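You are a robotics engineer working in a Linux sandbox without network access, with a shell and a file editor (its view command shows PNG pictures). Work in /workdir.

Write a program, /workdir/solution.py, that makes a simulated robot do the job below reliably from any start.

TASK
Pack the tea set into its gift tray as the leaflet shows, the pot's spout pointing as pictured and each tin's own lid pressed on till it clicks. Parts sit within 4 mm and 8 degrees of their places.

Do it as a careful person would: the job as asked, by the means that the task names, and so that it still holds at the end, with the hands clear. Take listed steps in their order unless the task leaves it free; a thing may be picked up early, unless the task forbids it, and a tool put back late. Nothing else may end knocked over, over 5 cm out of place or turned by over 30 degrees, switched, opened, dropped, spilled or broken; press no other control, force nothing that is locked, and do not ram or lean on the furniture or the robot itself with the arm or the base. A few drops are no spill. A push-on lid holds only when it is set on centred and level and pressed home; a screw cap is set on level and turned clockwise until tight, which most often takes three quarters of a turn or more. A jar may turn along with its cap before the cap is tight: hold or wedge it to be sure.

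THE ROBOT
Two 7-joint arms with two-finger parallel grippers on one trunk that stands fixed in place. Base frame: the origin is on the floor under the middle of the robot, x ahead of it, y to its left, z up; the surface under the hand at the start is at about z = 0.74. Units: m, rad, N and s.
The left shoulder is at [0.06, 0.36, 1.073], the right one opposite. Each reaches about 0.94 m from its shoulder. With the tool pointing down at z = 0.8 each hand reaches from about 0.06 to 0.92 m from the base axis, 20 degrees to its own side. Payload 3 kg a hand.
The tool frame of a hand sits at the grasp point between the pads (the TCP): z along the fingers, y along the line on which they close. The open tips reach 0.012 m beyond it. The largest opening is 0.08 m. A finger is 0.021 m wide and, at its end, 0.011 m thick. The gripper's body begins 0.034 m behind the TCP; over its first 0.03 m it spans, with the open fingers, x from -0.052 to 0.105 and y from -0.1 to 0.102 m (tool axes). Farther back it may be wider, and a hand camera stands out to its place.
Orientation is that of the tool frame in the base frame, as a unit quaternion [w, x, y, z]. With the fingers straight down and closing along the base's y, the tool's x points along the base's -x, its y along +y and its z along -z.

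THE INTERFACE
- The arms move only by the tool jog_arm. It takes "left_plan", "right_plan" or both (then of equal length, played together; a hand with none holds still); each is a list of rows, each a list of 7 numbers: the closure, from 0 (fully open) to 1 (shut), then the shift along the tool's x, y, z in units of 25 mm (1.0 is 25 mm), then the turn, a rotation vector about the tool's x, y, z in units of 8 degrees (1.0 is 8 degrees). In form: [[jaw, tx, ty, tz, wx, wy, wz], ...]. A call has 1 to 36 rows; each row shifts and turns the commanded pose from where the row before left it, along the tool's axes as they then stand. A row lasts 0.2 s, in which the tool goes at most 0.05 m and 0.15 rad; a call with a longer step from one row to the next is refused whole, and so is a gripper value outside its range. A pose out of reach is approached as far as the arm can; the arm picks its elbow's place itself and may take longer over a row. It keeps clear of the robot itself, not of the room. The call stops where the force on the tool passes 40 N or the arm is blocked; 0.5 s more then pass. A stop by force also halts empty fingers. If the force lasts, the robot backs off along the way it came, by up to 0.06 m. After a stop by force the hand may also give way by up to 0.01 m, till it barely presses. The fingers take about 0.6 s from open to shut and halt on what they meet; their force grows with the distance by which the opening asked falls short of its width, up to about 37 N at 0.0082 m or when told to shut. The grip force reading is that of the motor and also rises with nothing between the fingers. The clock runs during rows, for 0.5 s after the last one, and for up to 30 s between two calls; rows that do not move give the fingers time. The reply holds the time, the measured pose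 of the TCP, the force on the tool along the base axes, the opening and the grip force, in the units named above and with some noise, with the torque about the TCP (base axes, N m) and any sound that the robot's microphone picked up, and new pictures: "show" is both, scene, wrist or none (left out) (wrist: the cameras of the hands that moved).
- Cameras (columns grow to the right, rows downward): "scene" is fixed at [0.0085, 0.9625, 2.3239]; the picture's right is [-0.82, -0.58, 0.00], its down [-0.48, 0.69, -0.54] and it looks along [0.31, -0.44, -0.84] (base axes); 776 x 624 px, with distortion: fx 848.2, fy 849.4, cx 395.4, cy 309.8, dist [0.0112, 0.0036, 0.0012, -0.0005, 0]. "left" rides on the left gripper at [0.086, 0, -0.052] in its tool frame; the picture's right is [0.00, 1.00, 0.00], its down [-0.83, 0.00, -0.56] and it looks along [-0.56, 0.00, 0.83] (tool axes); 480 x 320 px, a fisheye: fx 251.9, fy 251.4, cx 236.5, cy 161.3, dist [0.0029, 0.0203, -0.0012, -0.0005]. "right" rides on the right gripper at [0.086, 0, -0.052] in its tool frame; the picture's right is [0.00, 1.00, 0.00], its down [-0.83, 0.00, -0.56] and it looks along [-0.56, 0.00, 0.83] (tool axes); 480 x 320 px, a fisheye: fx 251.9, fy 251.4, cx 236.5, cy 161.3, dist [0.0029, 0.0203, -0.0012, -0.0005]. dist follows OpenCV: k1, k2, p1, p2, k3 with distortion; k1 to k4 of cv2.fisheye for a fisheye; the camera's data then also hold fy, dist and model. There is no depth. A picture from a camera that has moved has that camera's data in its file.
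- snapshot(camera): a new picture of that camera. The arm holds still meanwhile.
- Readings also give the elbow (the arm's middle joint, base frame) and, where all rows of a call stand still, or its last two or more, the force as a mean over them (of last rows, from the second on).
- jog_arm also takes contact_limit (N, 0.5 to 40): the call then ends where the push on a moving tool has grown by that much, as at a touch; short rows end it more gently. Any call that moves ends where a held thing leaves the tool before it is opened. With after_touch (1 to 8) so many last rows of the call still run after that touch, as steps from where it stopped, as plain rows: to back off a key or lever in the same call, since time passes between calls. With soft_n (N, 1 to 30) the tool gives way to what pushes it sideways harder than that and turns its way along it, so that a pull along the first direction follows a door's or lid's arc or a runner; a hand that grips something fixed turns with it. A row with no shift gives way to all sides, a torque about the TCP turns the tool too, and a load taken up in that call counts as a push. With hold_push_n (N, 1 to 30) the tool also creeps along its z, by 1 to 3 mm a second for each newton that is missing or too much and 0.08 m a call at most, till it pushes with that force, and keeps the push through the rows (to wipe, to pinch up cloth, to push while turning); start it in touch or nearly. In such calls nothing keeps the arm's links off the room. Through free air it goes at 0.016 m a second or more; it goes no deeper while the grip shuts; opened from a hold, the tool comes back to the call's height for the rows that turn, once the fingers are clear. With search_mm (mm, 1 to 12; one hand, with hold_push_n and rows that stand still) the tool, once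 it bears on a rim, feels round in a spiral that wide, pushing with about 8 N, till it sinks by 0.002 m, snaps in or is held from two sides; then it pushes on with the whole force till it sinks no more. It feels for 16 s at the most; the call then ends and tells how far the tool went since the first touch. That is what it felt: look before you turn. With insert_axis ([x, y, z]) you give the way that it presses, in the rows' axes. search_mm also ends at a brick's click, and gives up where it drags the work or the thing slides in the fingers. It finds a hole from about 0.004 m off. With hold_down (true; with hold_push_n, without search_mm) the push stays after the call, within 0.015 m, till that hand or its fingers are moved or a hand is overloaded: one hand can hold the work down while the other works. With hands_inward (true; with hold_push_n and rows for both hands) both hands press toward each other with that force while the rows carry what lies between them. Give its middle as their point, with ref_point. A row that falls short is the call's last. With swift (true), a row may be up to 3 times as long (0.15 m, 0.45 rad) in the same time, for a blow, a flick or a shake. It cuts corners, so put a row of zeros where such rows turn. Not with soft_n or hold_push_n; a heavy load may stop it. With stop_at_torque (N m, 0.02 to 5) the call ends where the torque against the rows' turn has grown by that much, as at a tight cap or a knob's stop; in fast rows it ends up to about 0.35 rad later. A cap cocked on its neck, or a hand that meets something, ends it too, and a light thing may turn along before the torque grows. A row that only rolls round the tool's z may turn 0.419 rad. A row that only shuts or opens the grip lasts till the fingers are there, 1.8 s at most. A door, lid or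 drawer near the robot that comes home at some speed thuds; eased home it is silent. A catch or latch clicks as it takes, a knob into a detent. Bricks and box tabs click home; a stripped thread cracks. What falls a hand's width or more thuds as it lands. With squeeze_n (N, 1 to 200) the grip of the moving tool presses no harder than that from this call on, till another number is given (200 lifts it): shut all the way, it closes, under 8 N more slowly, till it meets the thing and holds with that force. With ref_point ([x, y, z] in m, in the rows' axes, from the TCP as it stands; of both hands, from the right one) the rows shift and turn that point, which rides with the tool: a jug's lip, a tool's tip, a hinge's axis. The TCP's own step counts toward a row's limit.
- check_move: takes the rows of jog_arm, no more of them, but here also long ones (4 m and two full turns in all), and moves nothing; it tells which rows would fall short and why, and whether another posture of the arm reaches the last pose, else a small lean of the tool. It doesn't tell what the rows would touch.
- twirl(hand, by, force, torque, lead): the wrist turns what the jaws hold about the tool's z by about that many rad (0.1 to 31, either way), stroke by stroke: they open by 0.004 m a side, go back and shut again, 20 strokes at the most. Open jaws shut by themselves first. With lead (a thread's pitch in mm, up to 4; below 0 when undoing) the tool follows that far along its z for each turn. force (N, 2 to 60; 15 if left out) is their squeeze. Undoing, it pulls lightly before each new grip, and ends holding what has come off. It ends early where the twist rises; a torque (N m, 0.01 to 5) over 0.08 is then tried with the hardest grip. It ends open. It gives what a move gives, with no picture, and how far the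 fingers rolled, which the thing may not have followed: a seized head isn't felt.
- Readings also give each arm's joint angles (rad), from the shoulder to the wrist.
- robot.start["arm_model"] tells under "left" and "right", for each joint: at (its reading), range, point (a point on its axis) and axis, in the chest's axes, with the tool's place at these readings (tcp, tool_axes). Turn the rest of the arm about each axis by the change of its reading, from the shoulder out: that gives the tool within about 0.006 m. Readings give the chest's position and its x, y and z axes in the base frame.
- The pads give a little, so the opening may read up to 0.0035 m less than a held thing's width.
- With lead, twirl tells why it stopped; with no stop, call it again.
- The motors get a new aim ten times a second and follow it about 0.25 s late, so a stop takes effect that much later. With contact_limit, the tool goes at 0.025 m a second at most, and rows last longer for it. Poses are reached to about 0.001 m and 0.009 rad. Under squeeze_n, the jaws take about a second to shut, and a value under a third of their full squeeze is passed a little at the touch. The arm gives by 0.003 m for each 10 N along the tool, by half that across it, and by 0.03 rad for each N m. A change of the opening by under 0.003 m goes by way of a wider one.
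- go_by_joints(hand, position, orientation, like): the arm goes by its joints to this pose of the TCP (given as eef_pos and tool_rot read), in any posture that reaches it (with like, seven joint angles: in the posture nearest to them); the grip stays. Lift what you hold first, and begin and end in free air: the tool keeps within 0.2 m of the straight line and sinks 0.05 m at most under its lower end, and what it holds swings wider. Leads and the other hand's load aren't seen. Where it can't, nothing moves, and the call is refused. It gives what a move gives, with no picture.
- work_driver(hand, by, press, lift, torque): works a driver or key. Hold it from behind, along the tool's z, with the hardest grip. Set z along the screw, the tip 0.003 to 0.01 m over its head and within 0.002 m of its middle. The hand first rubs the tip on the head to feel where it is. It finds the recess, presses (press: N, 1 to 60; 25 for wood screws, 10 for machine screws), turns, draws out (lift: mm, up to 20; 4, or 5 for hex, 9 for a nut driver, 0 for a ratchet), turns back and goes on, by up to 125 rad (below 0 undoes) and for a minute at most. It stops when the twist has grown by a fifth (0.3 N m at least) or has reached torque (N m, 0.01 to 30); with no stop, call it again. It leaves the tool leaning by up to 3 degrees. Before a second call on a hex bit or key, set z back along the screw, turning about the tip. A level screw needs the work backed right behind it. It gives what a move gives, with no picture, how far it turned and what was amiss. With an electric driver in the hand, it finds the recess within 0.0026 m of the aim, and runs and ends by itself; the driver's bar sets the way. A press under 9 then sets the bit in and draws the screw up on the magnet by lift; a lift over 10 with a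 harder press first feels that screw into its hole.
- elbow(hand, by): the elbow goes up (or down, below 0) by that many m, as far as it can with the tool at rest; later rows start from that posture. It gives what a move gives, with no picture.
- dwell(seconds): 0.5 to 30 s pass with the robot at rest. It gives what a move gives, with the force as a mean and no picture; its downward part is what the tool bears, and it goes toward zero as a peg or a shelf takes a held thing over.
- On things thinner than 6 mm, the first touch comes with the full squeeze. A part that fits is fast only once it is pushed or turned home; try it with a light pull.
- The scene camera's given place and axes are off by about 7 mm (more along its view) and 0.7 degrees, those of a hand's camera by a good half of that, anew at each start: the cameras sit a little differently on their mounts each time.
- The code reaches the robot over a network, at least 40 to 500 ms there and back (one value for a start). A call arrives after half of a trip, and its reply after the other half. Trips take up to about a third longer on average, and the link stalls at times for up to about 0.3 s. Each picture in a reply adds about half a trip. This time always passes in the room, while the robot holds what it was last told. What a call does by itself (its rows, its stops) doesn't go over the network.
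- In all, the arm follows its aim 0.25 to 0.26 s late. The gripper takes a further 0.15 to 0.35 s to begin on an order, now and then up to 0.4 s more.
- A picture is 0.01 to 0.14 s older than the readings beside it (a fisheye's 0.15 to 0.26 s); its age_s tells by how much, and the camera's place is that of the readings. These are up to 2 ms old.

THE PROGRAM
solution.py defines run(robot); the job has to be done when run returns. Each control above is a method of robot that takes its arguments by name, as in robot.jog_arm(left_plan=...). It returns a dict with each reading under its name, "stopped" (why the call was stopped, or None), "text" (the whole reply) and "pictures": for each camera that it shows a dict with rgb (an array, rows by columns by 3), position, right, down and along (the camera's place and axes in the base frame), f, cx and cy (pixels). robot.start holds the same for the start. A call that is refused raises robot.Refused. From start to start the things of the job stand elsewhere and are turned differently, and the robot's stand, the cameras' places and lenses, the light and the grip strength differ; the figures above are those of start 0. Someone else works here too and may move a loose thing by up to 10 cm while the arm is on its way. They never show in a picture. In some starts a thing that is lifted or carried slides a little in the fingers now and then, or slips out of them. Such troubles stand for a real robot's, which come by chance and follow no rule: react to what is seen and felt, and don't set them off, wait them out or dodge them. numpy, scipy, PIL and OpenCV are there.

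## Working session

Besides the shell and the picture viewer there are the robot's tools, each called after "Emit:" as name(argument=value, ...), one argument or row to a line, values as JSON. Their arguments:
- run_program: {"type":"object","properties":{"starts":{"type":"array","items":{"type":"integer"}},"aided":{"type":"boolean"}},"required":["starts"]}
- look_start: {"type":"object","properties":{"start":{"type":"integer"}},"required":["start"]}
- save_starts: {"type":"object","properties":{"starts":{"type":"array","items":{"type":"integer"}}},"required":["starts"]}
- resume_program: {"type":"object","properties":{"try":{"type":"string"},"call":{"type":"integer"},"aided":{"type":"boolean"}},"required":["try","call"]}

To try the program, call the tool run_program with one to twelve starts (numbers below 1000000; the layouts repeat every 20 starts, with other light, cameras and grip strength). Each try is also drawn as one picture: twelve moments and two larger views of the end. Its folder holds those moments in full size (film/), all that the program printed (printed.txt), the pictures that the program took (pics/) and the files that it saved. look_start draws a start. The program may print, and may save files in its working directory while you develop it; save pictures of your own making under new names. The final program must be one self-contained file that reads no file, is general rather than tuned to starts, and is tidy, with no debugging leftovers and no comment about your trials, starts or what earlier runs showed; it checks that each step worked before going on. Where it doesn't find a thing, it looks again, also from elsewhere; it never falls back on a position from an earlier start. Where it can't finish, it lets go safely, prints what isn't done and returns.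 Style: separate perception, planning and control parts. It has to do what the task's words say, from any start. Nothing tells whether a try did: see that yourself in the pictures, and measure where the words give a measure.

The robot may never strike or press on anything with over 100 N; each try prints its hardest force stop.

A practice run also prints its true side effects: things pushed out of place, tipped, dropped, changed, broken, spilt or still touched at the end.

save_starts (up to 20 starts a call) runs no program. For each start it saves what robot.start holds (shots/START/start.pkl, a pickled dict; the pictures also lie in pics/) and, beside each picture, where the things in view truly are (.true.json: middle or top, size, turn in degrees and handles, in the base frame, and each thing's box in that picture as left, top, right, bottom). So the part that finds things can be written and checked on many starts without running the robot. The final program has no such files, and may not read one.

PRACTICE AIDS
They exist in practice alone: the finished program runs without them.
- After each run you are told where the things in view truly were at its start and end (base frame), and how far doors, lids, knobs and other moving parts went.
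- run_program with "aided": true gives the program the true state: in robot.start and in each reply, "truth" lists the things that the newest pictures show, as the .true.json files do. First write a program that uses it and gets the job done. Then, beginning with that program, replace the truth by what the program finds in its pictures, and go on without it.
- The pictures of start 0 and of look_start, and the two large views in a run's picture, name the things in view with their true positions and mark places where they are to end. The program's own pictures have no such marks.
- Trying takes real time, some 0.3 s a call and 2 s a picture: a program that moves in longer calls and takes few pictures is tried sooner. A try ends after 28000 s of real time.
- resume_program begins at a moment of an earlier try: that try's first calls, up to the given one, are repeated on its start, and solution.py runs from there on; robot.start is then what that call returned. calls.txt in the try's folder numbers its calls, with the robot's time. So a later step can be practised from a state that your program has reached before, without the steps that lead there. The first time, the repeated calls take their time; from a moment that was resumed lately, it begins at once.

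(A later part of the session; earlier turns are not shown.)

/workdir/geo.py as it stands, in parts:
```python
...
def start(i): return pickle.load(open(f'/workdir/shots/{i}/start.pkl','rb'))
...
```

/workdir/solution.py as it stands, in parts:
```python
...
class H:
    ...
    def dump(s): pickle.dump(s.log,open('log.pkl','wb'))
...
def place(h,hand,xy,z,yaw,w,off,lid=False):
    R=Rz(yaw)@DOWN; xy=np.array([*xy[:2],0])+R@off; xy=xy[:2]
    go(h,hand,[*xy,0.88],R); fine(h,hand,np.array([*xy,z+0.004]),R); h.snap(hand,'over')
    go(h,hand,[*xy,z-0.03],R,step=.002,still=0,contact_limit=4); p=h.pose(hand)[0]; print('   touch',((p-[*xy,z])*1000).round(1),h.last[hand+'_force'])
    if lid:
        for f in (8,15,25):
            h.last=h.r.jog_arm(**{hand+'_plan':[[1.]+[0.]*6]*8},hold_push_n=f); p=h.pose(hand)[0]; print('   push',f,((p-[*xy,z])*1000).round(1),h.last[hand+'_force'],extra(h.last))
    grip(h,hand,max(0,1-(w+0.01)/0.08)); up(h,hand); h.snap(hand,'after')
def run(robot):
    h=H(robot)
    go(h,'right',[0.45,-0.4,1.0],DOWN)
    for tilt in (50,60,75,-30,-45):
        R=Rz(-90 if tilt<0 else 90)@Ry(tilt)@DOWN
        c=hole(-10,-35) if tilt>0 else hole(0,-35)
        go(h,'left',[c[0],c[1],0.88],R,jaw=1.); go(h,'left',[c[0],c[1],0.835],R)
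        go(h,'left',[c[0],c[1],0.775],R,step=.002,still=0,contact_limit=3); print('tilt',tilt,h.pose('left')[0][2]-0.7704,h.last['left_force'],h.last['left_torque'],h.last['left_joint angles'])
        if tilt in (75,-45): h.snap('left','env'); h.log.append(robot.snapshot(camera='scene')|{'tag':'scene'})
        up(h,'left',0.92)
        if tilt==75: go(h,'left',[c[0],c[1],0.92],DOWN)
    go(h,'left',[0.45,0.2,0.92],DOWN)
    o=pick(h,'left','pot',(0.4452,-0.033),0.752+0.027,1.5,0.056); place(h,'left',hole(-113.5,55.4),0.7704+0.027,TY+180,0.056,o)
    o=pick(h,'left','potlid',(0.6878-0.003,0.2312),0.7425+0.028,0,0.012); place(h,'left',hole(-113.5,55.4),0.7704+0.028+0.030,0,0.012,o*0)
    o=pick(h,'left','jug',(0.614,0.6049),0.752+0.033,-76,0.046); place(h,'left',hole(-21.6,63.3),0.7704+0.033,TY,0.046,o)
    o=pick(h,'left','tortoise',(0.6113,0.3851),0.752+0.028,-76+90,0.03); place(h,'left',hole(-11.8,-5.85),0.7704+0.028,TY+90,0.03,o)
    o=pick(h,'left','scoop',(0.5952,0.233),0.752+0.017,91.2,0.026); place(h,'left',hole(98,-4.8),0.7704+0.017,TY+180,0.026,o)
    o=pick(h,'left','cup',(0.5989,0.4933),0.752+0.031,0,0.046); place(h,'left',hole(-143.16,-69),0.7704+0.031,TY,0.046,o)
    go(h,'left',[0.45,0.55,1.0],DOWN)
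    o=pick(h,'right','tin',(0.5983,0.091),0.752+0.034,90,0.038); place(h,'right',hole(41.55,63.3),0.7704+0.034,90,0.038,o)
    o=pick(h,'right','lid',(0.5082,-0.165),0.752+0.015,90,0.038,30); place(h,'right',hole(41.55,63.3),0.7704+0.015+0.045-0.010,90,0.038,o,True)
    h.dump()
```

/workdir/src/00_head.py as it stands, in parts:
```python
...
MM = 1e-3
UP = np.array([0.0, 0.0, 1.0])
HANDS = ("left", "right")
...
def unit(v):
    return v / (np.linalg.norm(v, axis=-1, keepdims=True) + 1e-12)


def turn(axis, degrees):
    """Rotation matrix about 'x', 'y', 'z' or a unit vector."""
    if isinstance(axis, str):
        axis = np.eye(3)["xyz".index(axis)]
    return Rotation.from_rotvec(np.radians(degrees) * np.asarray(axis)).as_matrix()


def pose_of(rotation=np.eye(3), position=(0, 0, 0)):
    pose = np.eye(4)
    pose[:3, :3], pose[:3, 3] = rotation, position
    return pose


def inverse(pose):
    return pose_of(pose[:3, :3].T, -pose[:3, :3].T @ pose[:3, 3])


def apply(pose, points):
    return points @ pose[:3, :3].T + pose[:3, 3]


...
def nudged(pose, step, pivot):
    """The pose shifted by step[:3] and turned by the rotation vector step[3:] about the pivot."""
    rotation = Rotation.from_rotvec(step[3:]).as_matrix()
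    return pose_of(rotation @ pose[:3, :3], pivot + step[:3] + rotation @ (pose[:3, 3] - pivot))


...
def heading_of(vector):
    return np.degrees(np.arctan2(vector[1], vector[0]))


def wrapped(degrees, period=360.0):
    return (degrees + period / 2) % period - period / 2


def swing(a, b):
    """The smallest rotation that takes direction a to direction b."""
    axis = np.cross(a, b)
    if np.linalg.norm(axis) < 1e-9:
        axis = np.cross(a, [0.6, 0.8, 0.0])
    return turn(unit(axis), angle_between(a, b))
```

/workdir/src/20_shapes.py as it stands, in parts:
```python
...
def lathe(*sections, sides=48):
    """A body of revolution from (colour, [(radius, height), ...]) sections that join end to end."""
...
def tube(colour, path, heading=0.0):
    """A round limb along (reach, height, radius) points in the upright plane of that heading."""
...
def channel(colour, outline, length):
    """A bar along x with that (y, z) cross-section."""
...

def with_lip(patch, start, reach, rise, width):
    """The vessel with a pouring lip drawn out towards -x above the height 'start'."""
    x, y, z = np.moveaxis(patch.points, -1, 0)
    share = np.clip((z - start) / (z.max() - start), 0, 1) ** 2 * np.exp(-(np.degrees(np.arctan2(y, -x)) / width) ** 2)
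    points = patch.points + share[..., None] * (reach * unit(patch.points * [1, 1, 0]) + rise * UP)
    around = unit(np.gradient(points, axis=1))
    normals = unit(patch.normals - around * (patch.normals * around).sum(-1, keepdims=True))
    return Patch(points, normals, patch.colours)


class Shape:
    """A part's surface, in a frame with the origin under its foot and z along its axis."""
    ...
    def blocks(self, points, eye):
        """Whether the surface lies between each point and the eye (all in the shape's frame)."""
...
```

View /workdir/v/held.png

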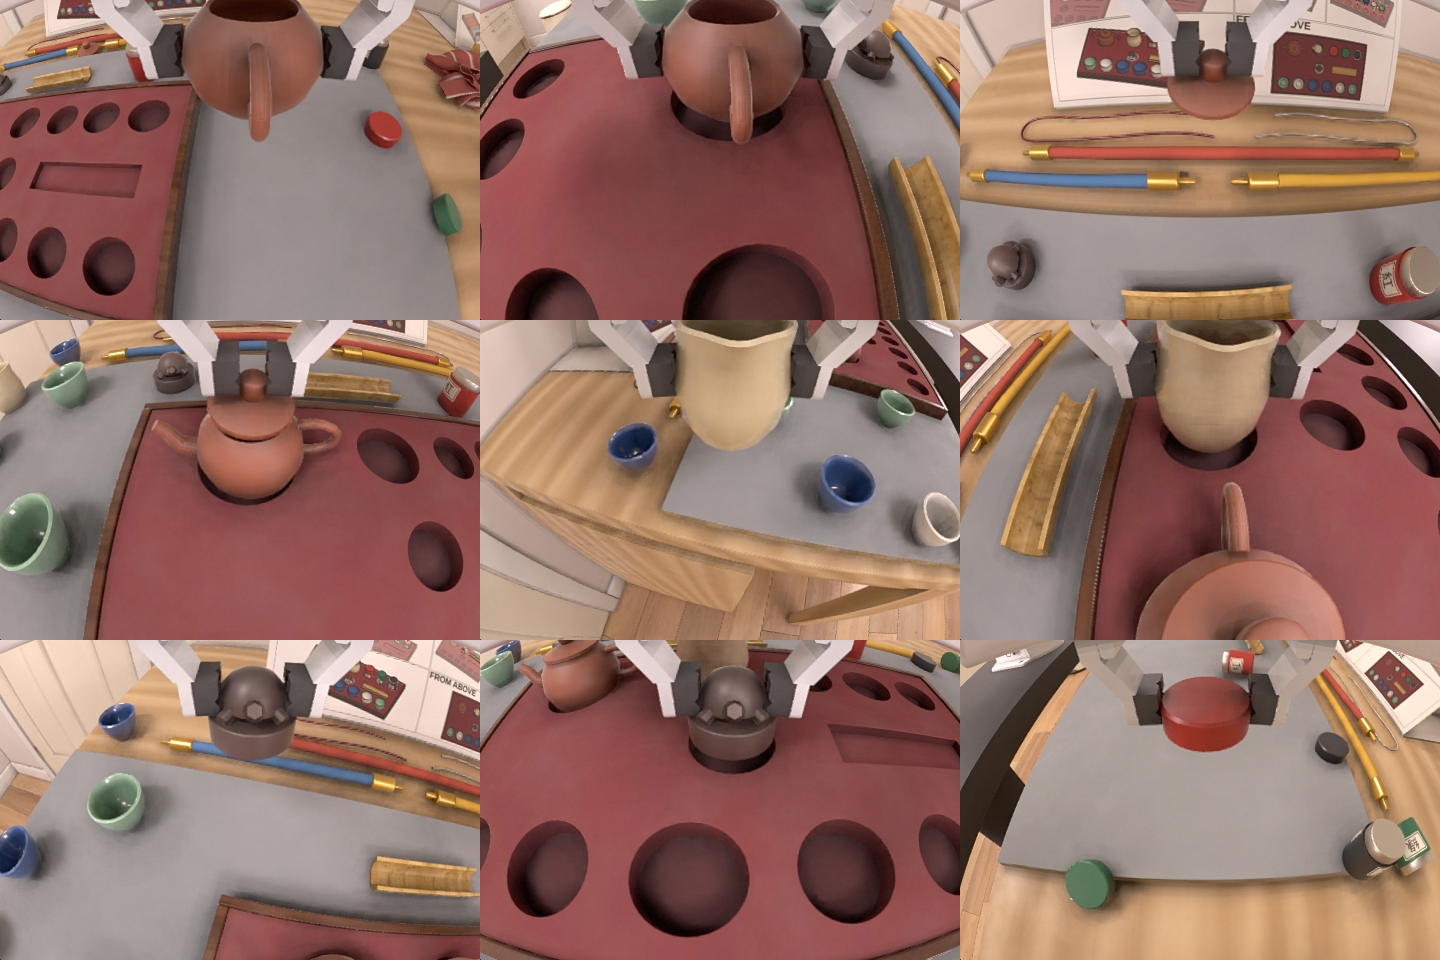

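```bash
cd /workdir
cat > src/25_set.py <<'EOF'

def tin_shape(colour):
    return Shape([lathe((colour, [(0, 0), (18.4, 0), (18.4, 35), (16.8, 35)]),
                        ("steel", [(16.8, 42.6), (15.8, 44), (0, 44)]))], seams=[(16.8, 35)])


def tin_lid_shape(colour):
    return Shape([lathe((colour, [(0, 11.5), (17.2, 11.5), (17.2, 0), (18.6, 0), (18.6, 12.2), (17.8, 13), (0, 13)]))])


def cup_shape(colour):
    return Shape([lathe((colour, [(0, 0), (12.2, 0), (12.3, 3), (16, 7), (19, 13), (21, 22), (22.2, 31.6), (21.6, 32.6),
                                  (20.5, 32.6), (19.9, 31.6), (18.5, 22), (16.5, 13), (11, 6), (0, 4.5)]))])


def pot_shape():
    body = lathe(("clay", [(0, 0), (16.4, 0), (20.9, 5), (25, 12), (27.3, 20), (27, 29), (23.5, 37), (16.9, 42.4),
                           (15.4, 42.4)]), ("hollow", [(15.4, 40), (25, 24), (14, 3), (0, 3)]))
    spout = tube("clay", [(27, 20.2, 4.9), (36.8, 26.4, 4.5), (40.6, 34, 3.7), (46.4, 40.4, 2.9)], 180)
    handle = tube("clay", [(25, 34.5, 2.5), (35, 34.4, 2.5), (42.6, 32, 2.5), (44.6, 26.5, 2.5), (41.5, 21.9, 2.5),
                           (35, 19.1, 2.5), (27, 17.5, 2.5)])
    return Shape([body, spout, handle])


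def pot_lid_shape():
    return Shape([lathe(("clay", [(0, 0), (13.5, 0), (13.5, 7), (18.9, 7), (18.9, 8.6), (13, 12), (5.5, 14.6),
                                  (5.5, 22.8), (3, 24.5), (0, 25)]))])


def jug_shape():
    body = lathe(("cream", [(0, 0), (16.3, 0), (19.1, 5), (21.9, 13), (22.8, 22), (21.7, 33), (20.1, 44), (21.1, 50.7),
                            (20.5, 51.7), (18.7, 51.7), (18.1, 50.7), (17.8, 44), (20, 22), (13, 4), (0, 3)]), sides=72)
    return Shape([with_lip(body, start=42, reach=3.7, width=17)])


def tortoise_shape():
    body = lathe(("brown", [(0, 0), (18.2, 0), (18.2, 13.2), (9, 13.2), (9, 17.3), (13.5, 17.3), (12.9, 21), (10.9, 26),
                            (6.3, 30), (0, 31.7)]))
    head = tube("brown", [(11, 18.7, 4), (17.7, 24.4, 2.9)], -90)
    legs = [tube("brown", [(10, 17.1, 2.4), (17.2, 13.7, 2.4)], heading) for heading in (43, 137, -43, -137)]
    return Shape([body, head, *legs])


def scoop_shape():
    half = [(4.3, 0), (9.8, 3.5), (11.8, 8), (12.9, 13.4), (10.1, 13.4), (9.3, 8), (7.5, 4.5), (3, 2.5)]
    return Shape([channel("bamboo", [(0, 0), *half, *[(-y, z) for y, z in reversed(half)], (0, 0)], 108)])

EOF
python3 - <<'EOF'
import re
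p='/workdir/src/20_shapes.py'; s=open(p).read()
s=s.replace("def with_lip(patch, start, reach, rise, width):","def with_lip(patch, start, reach, width):").replace("(reach * unit(patch.points * [1, 1, 0]) + rise * UP)","reach * unit(patch.points * [1, 1, 0])")
open(p,'w').write(s)
EOF
cat > src/30_view.py <<'EOF'

# ======================================================================================
# Perception: cameras
# ======================================================================================

PALM_BOXES = MM * np.array([  # lowest and highest corner in the tool frame
    [(-35, -102, -46), (35, 102, -34)],
    [(-53, -102, -120), (53, 102, -46)],
    [(-53, -53, -260), (53, 53, -120)],
    [(68, -20, -85), (96, 20, -44)],
    [(96, -20, -95), (115, 20, -56)]])
FINGER_BOXES = MM * np.array([  # the same, with y counted from the face of the pad
    [(-10.5, 0, -7), (10.5, 11.5, 12)],
    [(-10.5, 3, -20), (10.5, 20, -7)],
    [(-10.5, 5, -34), (10.5, 27, -20)]])


def finger_boxes(width):
    boxes = FINGER_BOXES + [0, width / 2, 0]
    return np.concatenate([boxes, np.sort(boxes * [1, -1, 1], axis=1)])


def corners_of(boxes):
    picks = np.array(list(itertools.product((0, 1), repeat=3)))
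    return boxes[:, picks, np.arange(3)]


def given_pose(picture):
    axes = np.array([picture["right"], picture["down"], picture["along"]], float).T
    return pose_of(Rotation.from_matrix(axes).as_matrix(), picture["position"])


def sample(image, pixels):
    """Bilinear samples of an image at an array of (column, row) places."""
    pixels = np.asarray(pixels, np.float32)
    flat = pixels.reshape(-1, 2)
    rows = np.resize(flat, (len(flat) // 1000 + 1, 1000, 2) if len(flat) > 1000 else (1, max(len(flat), 1), 2))
    values = cv2.remap(image, rows, None, cv2.INTER_LINEAR, borderMode=cv2.BORDER_REPLICATE)
    return values.reshape(-1, *image.shape[2:])[:len(flat)].reshape(*pixels.shape[:-1], *image.shape[2:])


@dataclass
class Camera:
    """A hand camera: its nominal mount, the mount's measured error and the colour it gives the grey board."""
    mount: np.ndarray
    error: np.ndarray = field(default_factory=lambda: np.eye(4))
    grey: np.ndarray = field(default_factory=lambda: np.full(3, 115.0))


class View:
    """One picture of a hand camera."""

    def __init__(self, picture, camera, width):
        self.camera = camera
        self.rgb = np.asarray(picture["rgb"])[..., :3]
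        self.given = given_pose(picture)
        self.tool = self.given @ inverse(camera.mount)
        self.focal = np.array([picture["f"], picture["fy"]], float)
        self.middle = np.array([picture["cx"], picture["cy"]], float)
        self.distortion = np.r_[np.asarray(picture["dist"], float)[3::-1], 1]
        self.smooth = cv2.GaussianBlur(self.rgb.astype(np.float32), (0, 0), 0.7)
        self.width = width
        self.shares = {}
        self.update_mask()

    @property
    def pose(self):
        return self.given @ self.camera.error

    @property
    def eye(self):
        return self.pose[:3, 3]

    def project(self, points):
        local = apply(inverse(self.pose), points)
        radius = np.hypot(local[..., 0], local[..., 1]) + 1e-12
        angle = np.arctan2(radius, local[..., 2])
        scale = angle * np.polyval(self.distortion, angle ** 2) / radius
        return local[..., :2] * scale[..., None] * self.focal + self.middle

    def update_mask(self):
        """Marks the pixels that the robot's own hand leaves clear."""
        clear = np.zeros(self.rgb.shape[:2], np.uint8)
        clear[2:-2, 2:-2] = 1
        margin = np.array([[-1.5, -0.5, -1.5], [1.5, 0.5, 1.5]]) * MM
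        for corners in corners_of(finger_boxes(self.width) + margin):
            hull = cv2.convexHull(self.project(apply(self.tool, corners)).astype(np.int32))
            cv2.fillConvexPoly(clear, hull, 0)
        brim = self.project(apply(self.tool, np.linspace([0.02, -0.11, -0.031], [0.02, 0.11, -0.031], 30)))
        below = [[brim[-1, 0], 2 * clear.shape[0]], [brim[0, 0], 2 * clear.shape[0]]]
        cv2.fillPoly(clear, [np.r_[brim, below].astype(np.int32)], 0)
        self.clear = clear

    def sees(self, pixels):
        return sample(self.clear, pixels) > 0

    def across(self, points, directions):
        """The points' pixels, the image directions of their 3D directions, and pixels per metre along those."""
        pixels = self.project(points)
        step = self.project(points + directions * MM) - pixels
        return pixels, unit(step), np.linalg.norm(step, axis=1) / MM


class Plan:
    """A level grid of square cells, onto which pictures are laid as if seen from straight above."""

    def __init__(self, centre, half_size, cell):
        self.cell = cell
        self.corner = np.asarray(centre[:2]) - half_size
        xs, ys = (self.corner[i] + np.arange(0, 2 * half_size[i], cell) for i in (0, 1))
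        self.xy = np.stack(np.meshgrid(xs, ys, indexing="ij"), -1)
        self.shape = self.xy.shape[:2]

    def index(self, points):
        cells = np.round((points[..., :2] - self.corner) / self.cell).astype(int)
        return np.clip(cells[..., 0], 0, self.shape[0] - 1), np.clip(cells[..., 1], 0, self.shape[1] - 1)

    def lay(self, view, height):
        """Each cell's pixel in the view, and a weight that favours steep, close and unhidden sight."""
        points = np.dstack([self.xy, np.full(self.shape, height)])
        pixels = view.project(points).astype(np.float32)
        distance = np.linalg.norm(view.eye - points, axis=-1)
        return pixels, view.sees(pixels) * ((view.eye[2] - height) / distance) ** 4

    def mosaic(self, views, images, height):
        """The weighted mean of one image per view, and the summed weight."""
        total, weights = 0, 0
        for view, image in zip(views, images):
            pixels, weight = self.lay(view, height)
            total = total + sample(image, pixels).reshape(*self.shape, -1) * weight[..., None]
            weights = weights + weight
        return total / (weights[..., None] + 1e-6), weights


def edge_offsets(strength, steps, spread):
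    """For each row of edge strengths along a search line: the best edge's place, and its strength."""
    best = (strength * np.exp(-0.5 * (steps / spread) ** 2)).argmax(1)
    peak = strength[np.arange(len(best)), best]
    weight = np.clip(strength - 0.7 * peak[:, None], 0, None) * (abs(steps - steps[best, None]) < 1.4)
    return (weight @ steps) / (weight.sum(1) + 1e-9), peak


def profiles(image, pixels, normals, reach):
    """The change of an image over 2 px, every half pixel along each normal, and the places of those."""
    steps = np.arange(-np.ceil(reach) - 1, np.ceil(reach) + 1.1, 0.5)
    values = sample(image, pixels[:, None] + steps[:, None] * normals[:, None])
    return values[:, 4:] - values[:, :-4], steps[2:-2]


def robust_step(jacobian, offsets, weights, scale, stiffness, pull=0.0):
    """Weighted least squares that discounts outliers; 'stiffness' ties the step to 'pull'."""
    step = np.zeros(jacobian.shape[1])
    for _ in range(5):
        weight = weights / (1 + ((offsets - jacobian @ step) / scale) ** 2)
        normal = jacobian.T @ (jacobian * weight[:, None]) + np.diag(stiffness)
        step = np.linalg.solve(normal, jacobian.T @ (weight * offsets) + stiffness * pull)
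    return step

EOF
cat > src/33_tray.py <<'EOF'

# ======================================================================================
# Perception: the tray, which also serves to calibrate the cameras
# ======================================================================================

# The tray's frame lies in the middle of its top, x to the right and y to the back of the leaflet's top view.
TRAY_HALF = np.array([188.0, 109.5]) * MM
TRAY_TOP = 0.770
TRAY_THICKNESS = 18 * MM
BOARD_THICKNESS = 12 * MM
POCKETS = {  # x, y, radius in mm
    "pot": (-113.5, 55.4, 27.1), "jug": (-21.6, 63.3, 23.2), "tortoise": (-11.8, -5.9, 20.2),
    **{f"tin {i + 1}": (41.55 + 51.32 * i, 63.25, 20.0) for i in range(3)},
    **{f"cup {i + 1}": (57.27 * (i - 2.5), -69.0, 20.2) for i in range(6)}}
SLOT = (97.8, -4.3, 55.7, 14.7)  # x, y, half length, half width in mm
POCKET_DEPTH, SLOT_DEPTH = 10 * MM, 5.5 * MM


def pocket_rims():
    """Points on the rims of the round pockets, and the outward direction at each."""
    angles = np.radians(np.arange(0, 360, 11.25))
    outward = np.stack([np.cos(angles), np.sin(angles), 0 * angles], -1)
    points = [(np.array([x, y, 0]) + radius * outward) * MM for x, y, radius in POCKETS.values()]
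    return np.concatenate(points), np.tile(outward, (len(POCKETS), 1))


def rim_edges(view, tray, reach, parts=()):
    """Where the view shows the pockets' rims: points, directions, pixels per metre and offsets in pixels."""
    points, outward = pocket_rims()
    points, outward = apply(tray, points), outward @ tray[:3, :3].T
    sight = unit(view.eye - points)
    directions = unit(np.cross(np.cross(UP, outward), sight))
    pixels, normals, scale = view.across(points, directions)
    seen = view.sees(pixels) & (sight[:, 2] > 0.35) & ~hidden(points, view.eye, parts, margin=2 * MM)
    points, directions, pixels, normals, scale = (a[seen] for a in (points, directions, pixels, normals, scale))
    change, steps = profiles(view.smooth[..., 0], pixels, normals, reach)
    offsets, strength = edge_offsets(change, steps, reach)
    weights = 1.0 * (strength > 0.05 * view.camera.grey[0])
    return points, directions, scale, offsets, weights


def hidden(points, eye, parts, margin=0.0):
    """Whether any of the parts stands between each point and the eye."""
    result = np.zeros(len(points), bool)
    rays = unit(eye - points)
    for part in parts:
        towards = part.middle - points
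        along = (towards * rays).sum(1)
        near = np.linalg.norm(towards - rays * np.maximum(along, 0)[:, None], axis=1) < part.shape.reach + margin
        if near.any():
            back = inverse(part.pose)
            local = apply(back, points[near])
            result[near] |= part.shape.blocks(local + margin * unit(part.shape.centre - local), apply(back, eye))
    return result


def fit_tray(views, tray, reaches, parts=(), calibrate=False):
    """Fits the level tray to its pockets' rims, and on request its height and the cameras' mounts as well.

    Returns the tray's pose and the share of the visible rim that agrees with it.
    """
    cameras = list({id(view.camera): view.camera for view in views}.values()) if calibrate else []
    for reach in reaches:
        rows, offsets, weights = [], [], []
        for view in views:
            points, directions, scale, offset, weight = rim_edges(view, tray, reach, parts)
            columns = [directions, np.cross(points - tray[:3, 3], directions)[:, 2:]]
            for camera in cameras:
                axes = -view.pose[:3, :3] * (camera is view.camera)
                columns += [directions @ axes, np.cross(points - view.eye, directions) @ axes]
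            rows.append(np.hstack(columns) * scale[:, None])
            offsets.append(offset)
            weights.append(weight)
        rows, offsets, weights = map(np.concatenate, (rows, offsets, weights))
        stiffness = np.r_[1e3, 1e3, 1e5 if calibrate else 1e14, 10, np.tile([3e5] * 3 + [3e4] * 3, len(cameras))]
        step = robust_step(rows, offsets, weights, max(0.3, reach / 5), stiffness)
        tray = nudged(tray, np.r_[step[:3], 0, 0, step[3]], tray[:3, 3])
        for camera, change in zip(cameras, step[4:].reshape(-1, 6)):
            camera.error = camera.error @ nudged(np.eye(4), change, np.zeros(3))
    agreeing = (weights * (abs(offsets - rows @ step) < 0.7)).sum()
    return tray, agreeing / max(len(offsets), 40)


def spot_tray(views, height):
    """The tray's rough pose from the patch of wine-red felt and its dark pockets, or None."""
    images = []
    for view in views:
        red, green, blue = np.moveaxis(np.log(view.smooth + 5), -1, 0)
        wine = red + blue - 2 * green
        felt = (wine > np.percentile(wine, 25) + 0.4) & (red > green + 0.25)
        images.append(np.dstack([felt, red - cv2.blur(red, (61, 61))]).astype(np.float32))
    plan = Plan((0.55, 0.1), np.array([0.6, 0.9]), 4 * MM)
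    mosaic, weight = plan.mosaic(views, images, height)
    felt = ((mosaic[..., 0] - 0.5) * (weight > 0.02)).astype(np.float32)
    shade = (mosaic[..., 1] * mosaic[..., 0]).astype(np.float32)
    grid = np.moveaxis(np.mgrid[-62:63, -62:63], 0, -1) * plan.cell
    best, pose = 0.2, None
    for heading in range(0, 360, 3):
        local = grid @ turn("z", heading)[:2, :2]
        inside = (abs(local) < TRAY_HALF).all(-1)
        border = (abs(local) < TRAY_HALF + 0.02).all(-1) & ~inside
        pockets = np.any([np.hypot(*(local / MM - (x, y)).T).T < radius for x, y, radius in POCKETS.values()], 0)
        outline = inside / inside.sum() - 0.5 * border / border.sum()
        pattern = inside / inside.sum() - pockets / pockets.sum()
        score = cv2.filter2D(felt, -1, outline) + cv2.filter2D(shade, -1, pattern)
        if score.max() > best:
            best = score.max()
            pose = pose_of(turn("z", heading), (*plan.xy.reshape(-1, 2)[score.argmax()], height))
    return pose


def board_grey(views, tray):
    """The colour that one camera's views give the grey board around the tray."""
    plan = Plan(tray[:3, 3], np.array([0.35, 0.35]), 8 * MM)
    local = abs(apply(inverse(tray), np.dstack([plan.xy, np.zeros(plan.shape)]))[..., :2])
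    ring = (local < TRAY_HALF + (0.15, 0.03)).all(-1) & ~(local < TRAY_HALF + 0.02).all(-1)
    colours = []
    for view in views:
        pixels, weight = plan.lay(view, tray[2, 3] - TRAY_THICKNESS)
        colours.append(sample(view.smooth, pixels[ring & (weight > 0.15)]))
    return np.median(np.concatenate(colours), axis=0)

EOF
cat > src/70_arm.py <<'EOF'

# ======================================================================================
# Control: one arm
# ======================================================================================

class Setback(Exception):
    """A step that did not go as planned; the job goes on from a fresh look."""


class Slipped(Setback):
    pass


class Bumped(Setback):
    pass


class OutOfReach(Setback):
    pass


class Arm:
    """Moves one hand along poses and keeps its latest readings."""

    SHIFT_UNIT, TURN_UNIT, MOST_ROWS, OPENING = 0.025, np.radians(8), 36, 0.08
    FAST, CAREFUL, CREEP = 0.04, 0.008, 0.0012  # metres per row

    def __init__(self, robot, hand):
        self.robot, self.hand = robot, hand
        self.reply = robot.start
        self.jaw = 0.0
        self.body = Kinematics(robot.start, hand)
        self.camera = Camera(inverse(self.pose) @ given_pose(robot.start["pictures"][hand]))

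    def reading(self, name):
        return self.reply[f"{self.hand}_{name}"]

    @property
    def pose(self):
        w, x, y, z = self.reading("tool_rot")
        return pose_of(Rotation.from_quat([x, y, z, w]).as_matrix(), self.reading("eef_pos"))

    @property
    def width(self):
        return self.reading("grip_width")

    def _rows(self, path, stride, swivel=0.13):
        rows, here = [], self.pose
        for goal in path:
            rotation, shift = here[:3, :3], goal[:3, 3] - here[:3, 3]
            spin = Rotation.from_matrix(rotation.T @ goal[:3, :3]).as_rotvec()
            count = int(np.ceil(max(np.linalg.norm(shift) / stride, np.linalg.norm(spin) / swivel, 1e-6)))
            for _ in range(count):
                rows.append([self.jaw, *rotation.T @ shift / count / self.SHIFT_UNIT, *spin / count / self.TURN_UNIT])
                rotation = rotation @ Rotation.from_rotvec(spin / count).as_matrix()
            here = goal
        return [[float(value) for value in row] for row in rows]

    def _still(self, count):
        return [[float(self.jaw), 0.0, 0.0, 0.0, 0.0, 0.0, 0.0]] * count

    def _play(self, rows, **options):
        """Runs the rows. Returns whether they ended at a touch, and raises a Setback on any other stop."""
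        for first in range(0, len(rows), self.MOST_ROWS):
            self.reply = self.robot.jog_arm(**{f"{self.hand}_plan": rows[first:first + self.MOST_ROWS]}, **options)
            reason = self.reply["stopped"]
            if reason is None:
                continue
            if "as much as was asked" in reason:
                return True
            raise (Slipped if "left the tool" in reason else Bumped)(reason.split(";")[0])
        return False

    def can_follow(self, path):
        rows = self._rows(path, stride=1.0, swivel=1.0)
        try:
            text = self.robot.check_move(**{f"{self.hand}_plan": rows})["text"]
        except self.robot.Refused:
            return False
        return "fall short" not in text

    def follow(self, path, stride=FAST, settle=0):
        self._play(self._rows(path, stride) + self._still(settle))
        miss = inverse(path[-1]) @ self.pose
        if np.linalg.norm(miss[:3, 3]) > 0.012 or Rotation.from_matrix(miss[:3, :3]).magnitude() > 0.08:
            raise OutOfReach(f"the {self.hand} hand fell short of its aim")

    def look(self):
        return View(self.robot.snapshot(camera=self.hand)["pictures"][self.hand], self.camera, self.width)

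EOF
cat > src/50_kin.py <<'EOF'

# ======================================================================================
# Planning: reach
# ======================================================================================

DOWN = np.diag([-1.0, 1.0, -1.0])  # fingers down, closing along y, the camera on the robot's side


def attitude(heading, pitch=0.0):
    """The tool's axes at that heading; a positive pitch raises the camera's side of the hand."""
    return turn("z", heading) @ turn("y", pitch) @ DOWN


def lean_and_heading(rotation):
    """Splits the tool's axes into a lean from straight down (a rotation vector) and a heading."""
    lean = swing(-UP, rotation[:, 2])
    return Rotation.from_matrix(lean).as_rotvec(), heading_of(-(lean.T @ rotation)[:, 0])


class Kinematics:
    """The arm's joints, for judging reach and the room that its wrist needs."""

    def __init__(self, start, hand):
        model = start["arm_model"][hand]
        chest = pose_of(np.array(start["chest axes"], float).T, start["chest position"])
        self.side = 1 if hand == "left" else -1
        self.zero = np.array(model["at"])
        self.limits = np.array(model["range"]).T
        self.points = apply(chest, np.array(model["point"]))
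        self.axes = unit(np.array(model["axis"]) @ chest[:3, :3].T)
        self.tool = chest @ pose_of(Rotation.from_matrix(np.array(model["tool_axes"]).T).as_matrix(), model["tcp"])
        self.shoulder = self.points[0]

    def roll(self, pose):
        """The hand's heading, unwound to lie within the travel of the last joint."""
        middle = heading_of(pose[:3, 3] - self.shoulder) - 45 * self.side
        return middle + wrapped(lean_and_heading(pose[:3, :3])[1] - middle)

    def glide(self, start, goal):
        """Poses from start to goal along a straight line, with the hand rolling the way its joint allows."""
        (lean0, _), (lean1, _) = lean_and_heading(start[:3, :3]), lean_and_heading(goal[:3, :3])
        roll0, roll1 = self.roll(start), self.roll(goal)
        count = 1 + int(max(abs(roll1 - roll0), np.degrees(np.linalg.norm(lean1 - lean0))) / 36)
        return [pose_of(Rotation.from_rotvec(lean0 + t * (lean1 - lean0)).as_matrix()
                        @ attitude(roll0 + t * (roll1 - roll0)), start[:3, 3] + t * (goal[:3, 3] - start[:3, 3]))
                for t in np.arange(1, count + 1) / count]

    def forward(self, joints):
        """For rows of joint angles: the tool's poses, and each joint's axis and a point on it."""
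        rotation, shift = np.tile(np.eye(3), (len(joints), 1, 1)), np.zeros((len(joints), 3))
        axes, points = [], []
        for axis, point, angle in zip(self.axes, self.points, (joints - self.zero).T):
            axes.append(rotation @ axis)
            points.append(rotation @ point + shift)
            rotation = rotation @ Rotation.from_rotvec(angle[:, None] * axis).as_matrix()
            shift = points[-1] - rotation @ point
        tools = np.tile(np.eye(4), (len(joints), 1, 1))
        tools[:, :3, :3], tools[:, :3, 3] = rotation @ self.tool[:3, :3], rotation @ self.tool[:3, 3] + shift
        return tools, np.stack(axes, 1), np.stack(points, 1)

    def solve(self, poses):
        """For each pose, with the elbow up: the angle (rad) that the tightest joint has left, and the wrist's place.

        The angle is negative where the pose is out of reach.
        """
        poses = np.asarray(poses)
        bearing = np.radians([heading_of(pose[:3, 3] - self.shoulder) for pose in poses])
        joints = np.tile([0, 0.4, 0, 1.9, 0, 0.85, 0], (len(poses), 1))
        joints[:, 0] = -self.side * bearing
        joints[:, 6] = self.side * (np.radians([self.roll(pose) for pose in poses]) - bearing)
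        for _ in range(30):
            tools, axes, points = self.forward(joints)
            spin = Rotation.from_matrix(poses[:, :3, :3] @ tools[:, :3, :3].transpose(0, 2, 1)).as_rotvec()
            miss = np.c_[poses[:, :3, 3] - tools[:, :3, 3], 0.3 * spin]
            columns = np.dstack([np.cross(axes, tools[:, None, :3, 3] - points), 0.3 * axes])
            columns *= np.array([1, 1, 0.4, 1, 1, 1, 1])[:, None]
            gram = columns.transpose(0, 2, 1) @ columns + 2e-4 * np.eye(6)
            step = (columns @ np.linalg.solve(gram, miss[..., None]))[..., 0] * [1, 1, 0.4, 1, 1, 1, 1]
            joints = joints + step / np.maximum(1, abs(step).max(1, keepdims=True) / 0.35)
            joints[:, 3] = np.maximum(joints[:, 3], self.STRETCHED)
        room = np.minimum(joints - self.limits[0], self.limits[1] - joints)
        room[:, 3] = np.minimum(room[:, 3], joints[:, 3] - self.STRETCHED)
        room[:, 5] = np.minimum(room[:, 5], joints[:, 5])
        return np.where(np.linalg.norm(miss, axis=1) < 2 * MM, room.min(1), -1.0), points[:, 5]

    STRETCHED = 0.47

EOF
cat > collect_tail.py <<'EOF'
import pickle
def camera_pose(arm, eye, heading, pitch):
    R=attitude(heading,pitch); return pose_of(R, np.asarray(eye)-R@arm.camera.mount[:3,3])
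def aim(arm,target,dist,heading,pitch):
    R=attitude(heading,pitch); return camera_pose(arm,np.asarray(target)-R@arm.camera.mount[:3,2]*dist,heading,pitch)
def run(robot):
    arms={h:Arm(robot,h) for h in HANDS}; log=[]
    snap=robot.snapshot
    def view(arm,pose,tag):
        try: arm.follow(arm.body.glide(arm.pose,pose),settle=2)
        except OutOfReach as e: print(tag,e,pose[:3,3].round(2),arm.body.solve([pose])[0])
        r=robot.snapshot(camera=arm.hand); p=r['pictures'][arm.hand]
        log.append(dict(tag=tag,hand=arm.hand,pic=p,width=arm.width,truth=r.get('truth'),joints=arm.reading('joint angles'),pose=arm.pose))
        return View(p,arm.camera,arm.width)
    def park(arm): arm.follow(arm.body.glide(arm.pose,pose_of(attitude(30*arm.body.side),(0.32,0.7*arm.body.side,1.1))))
    L,R=arms['left'],arms['right']
    park(R)
    V=[view(L,camera_pose(L,(0.38,y,1.16),0,15),'first') for y in (0.25,0.0)]
    tray=spot_tray(V,TRAY_TOP); tray,q=fit_tray(V,tray,(10,6,4,3)); c=tray[:3,3]; print(c.round(3),round(heading_of(tray[:3,0]),1),round(q,2))
    for arm in (L,R):
        s=arm.body.side; t=c+[0,0.06 if s>0 else -0.09,0]
        for heading,pitch,d in ((0,-5,.18),(60,10,.22),(-60,25,.24),(-125,5,.2)):
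            view(arm,aim(arm,t,d,heading*s,pitch),'cal')
        ys=(0.02,0.22,0.42) if s>0 else (-0.12,-0.30,-0.48)
        for y in ys: view(arm,camera_pose(arm,c+[0.04,y,0.28],0,3),'survey')
        for y in ys[::-1][:2]: view(arm,camera_pose(arm,c+[-0.06,y,0.28],0,25),'survey')
        park(arm)
    pickle.dump(dict(log=log,start={k:v for k,v in robot.start.items()}),open('log.pkl','wb'))
EOF
cat src/00_head.py src/20_shapes.py src/25_set.py src/30_view.py src/33_tray.py src/50_kin.py src/70_arm.py collect_tail.py > solution.py
python3 - <<'EOF'
import sys,time; sys.path.insert(0,'/workdir')
import solution as S, pickle, numpy as np
for i in range(0,20,2):
    s=pickle.load(open(f'/workdir/shots/{i}/start.pkl','rb'))
    class R: start=s
    A=[S.Arm(R,h) for h in S.HANDS]
    V=[S.View(s['pictures'][a.hand],a.camera,.08) for a in A]
    t0=time.time(); t=S.spot_tray(V,.77); t1=time.time()
    if t is None: print(i,None); continue
    t2,q=S.fit_tray(V,t,(10,6,4,3))
    print(i,t[:2,3].round(3),round(S.heading_of(t[:3,0])),t2[:2,3].round(3),round(S.heading_of(t2[:3,0]),1),round(q,2),round(t1-t0,1),A[0].body.solve([A[0].pose])[0],S.board_grey(V,t2))
EOF
```

```text
0 [0.494 0.156] -90 [0.494 0.155] -90.0 0.83 4.4 [0.55023368] [ 90.73566  96.13843 102.15715]
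2 [0.394 0.204] -90 [0.393 0.201] -88.5 0.3 4.4 [0.62532453] [69.69002 71.86169 74.90468]
4 [0.55 0.2 ] -90 [0.55  0.198] -90.4 0.18 4.4 [0.64705085] [90.449356 91.15135  94.811264]
6 [0.438 0.212] -90 [0.438 0.21 ] -90.4 0.82 4.3 [0.38087436] [108.99616  117.081696 121.09035 ]
8 [0.594 0.004] -90 [0.594 0.004] -89.5 0.63 4.0 [1.13309976] [90.01089  91.09935  92.512375]
10 [0.546 0.204] -90 [0.547 0.203] -89.6 0.81 4.1 [0.4905214] [93.565796 90.35582  90.47466 ]
12 [0.398 0.1  ] -90 [0.4   0.101] -91.6 0.61 4.1 [0.88943099] [103.41403  99.27542  97.464  ]
14 [0.494 0.052] -90 [0.497 0.052] -90.1 0.31 3.6 [0.73221885] [79.64249  73.878075 71.70232 ]
16 [0.39  0.052] -90 [0.393 0.052] -89.4 0.97 4.4 [1.05424563] [87.980934 81.335526 80.989914]
18 [0.394 0.2  ] -90 [0.395 0.201] -89.7 0.19 4.3 [0.33071789] [83.420586 84.830345 82.32393 ]
```

```bash
cd /workdir; ls -la . src runs; wc -l src/*.py *.py
```

```text
.:
total 104
drwxr-xr-x  8 agent agent  4096 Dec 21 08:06 .
drwxr-xr-x 22 root  root   4096 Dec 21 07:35 ..
-rw-r--r--  1 agent agent   696 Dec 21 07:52 cal13.pkl
-rw-r--r--  1 agent agent  2978 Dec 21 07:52 cal_dev.py
-rw-r--r--  1 agent agent  1778 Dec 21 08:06 collect_tail.py
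-rw-r--r--  1 agent agent  1795 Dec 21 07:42 ctl_explore.py
-rw-r--r--  1 agent agent  1583 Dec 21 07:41 geo.py
drwxr-xr-x  2 agent agent  4096 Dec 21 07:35 pics
drwxr-xr-x  6 agent agent  4096 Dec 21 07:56 runs
-rw-r--r--  1 agent agent  2264 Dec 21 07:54 sh1.py
-rw-r--r--  1 agent agent  3461 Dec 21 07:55 sh2.py
-rw-r--r--  1 agent agent  2021 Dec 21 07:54 shape_dev.py
drwxr-xr-x 22 agent agent  4096 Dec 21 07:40 shots
-rw-r--r--  1 agent agent 36586 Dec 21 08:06 solution.py
drwxr-xr-x  2 agent agent  4096 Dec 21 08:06 src
drwxr-xr-x  3 agent agent  4096 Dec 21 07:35 start0
drwxr-xr-x  2 agent agent  4096 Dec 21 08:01 v

runs:
total 24
drwxr-xr-x 6 agent agent 4096 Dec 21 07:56 .
drwxr-xr-x 8 agent agent 4096 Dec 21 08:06 ..
drwxr-xr-x 4 agent agent 4096 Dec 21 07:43 002_start0
drwxr-xr-x 4 agent agent 4096 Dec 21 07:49 003_start13
drwxr-xr-x 4 agent agent 4096 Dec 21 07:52 004_start13
drwxr-xr-x 4 agent agent 4096 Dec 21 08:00 005_start13

src:
total 56
drwxr-xr-x 2 agent agent 4096 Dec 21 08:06 .
drwxr-xr-x 8 agent agent 4096 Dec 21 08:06 ..
-rw-r--r-- 1 agent agent 2456 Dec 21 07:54 00_head.py
-rw-r--r-- 1 agent agent 8293 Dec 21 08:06 20_shapes.py
-rw-r--r-- 1 agent agent 2329 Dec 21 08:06 25_set.py
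-rw-r--r-- 1 agent agent 7037 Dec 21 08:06 30_view.py
-rw-r--r-- 1 agent agent 6475 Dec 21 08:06 33_tray.py
-rw-r--r-- 1 agent agent 4805 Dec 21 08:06 50_kin.py
-rw-r--r-- 1 agent agent 3413 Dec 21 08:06 70_arm.py
   83 src/00_head.py
  159 src/20_shapes.py
   47 src/25_set.py
  158 src/30_view.py
  122 src/33_tray.py
   87 src/50_kin.py
   90 src/70_arm.py
   47 cal_dev.py
   28 collect_tail.py
   34 ctl_explore.py
   33 geo.py
   20 sh1.py
   38 sh2.py
   34 shape_dev.py
  774 solution.py
 1754 total
```

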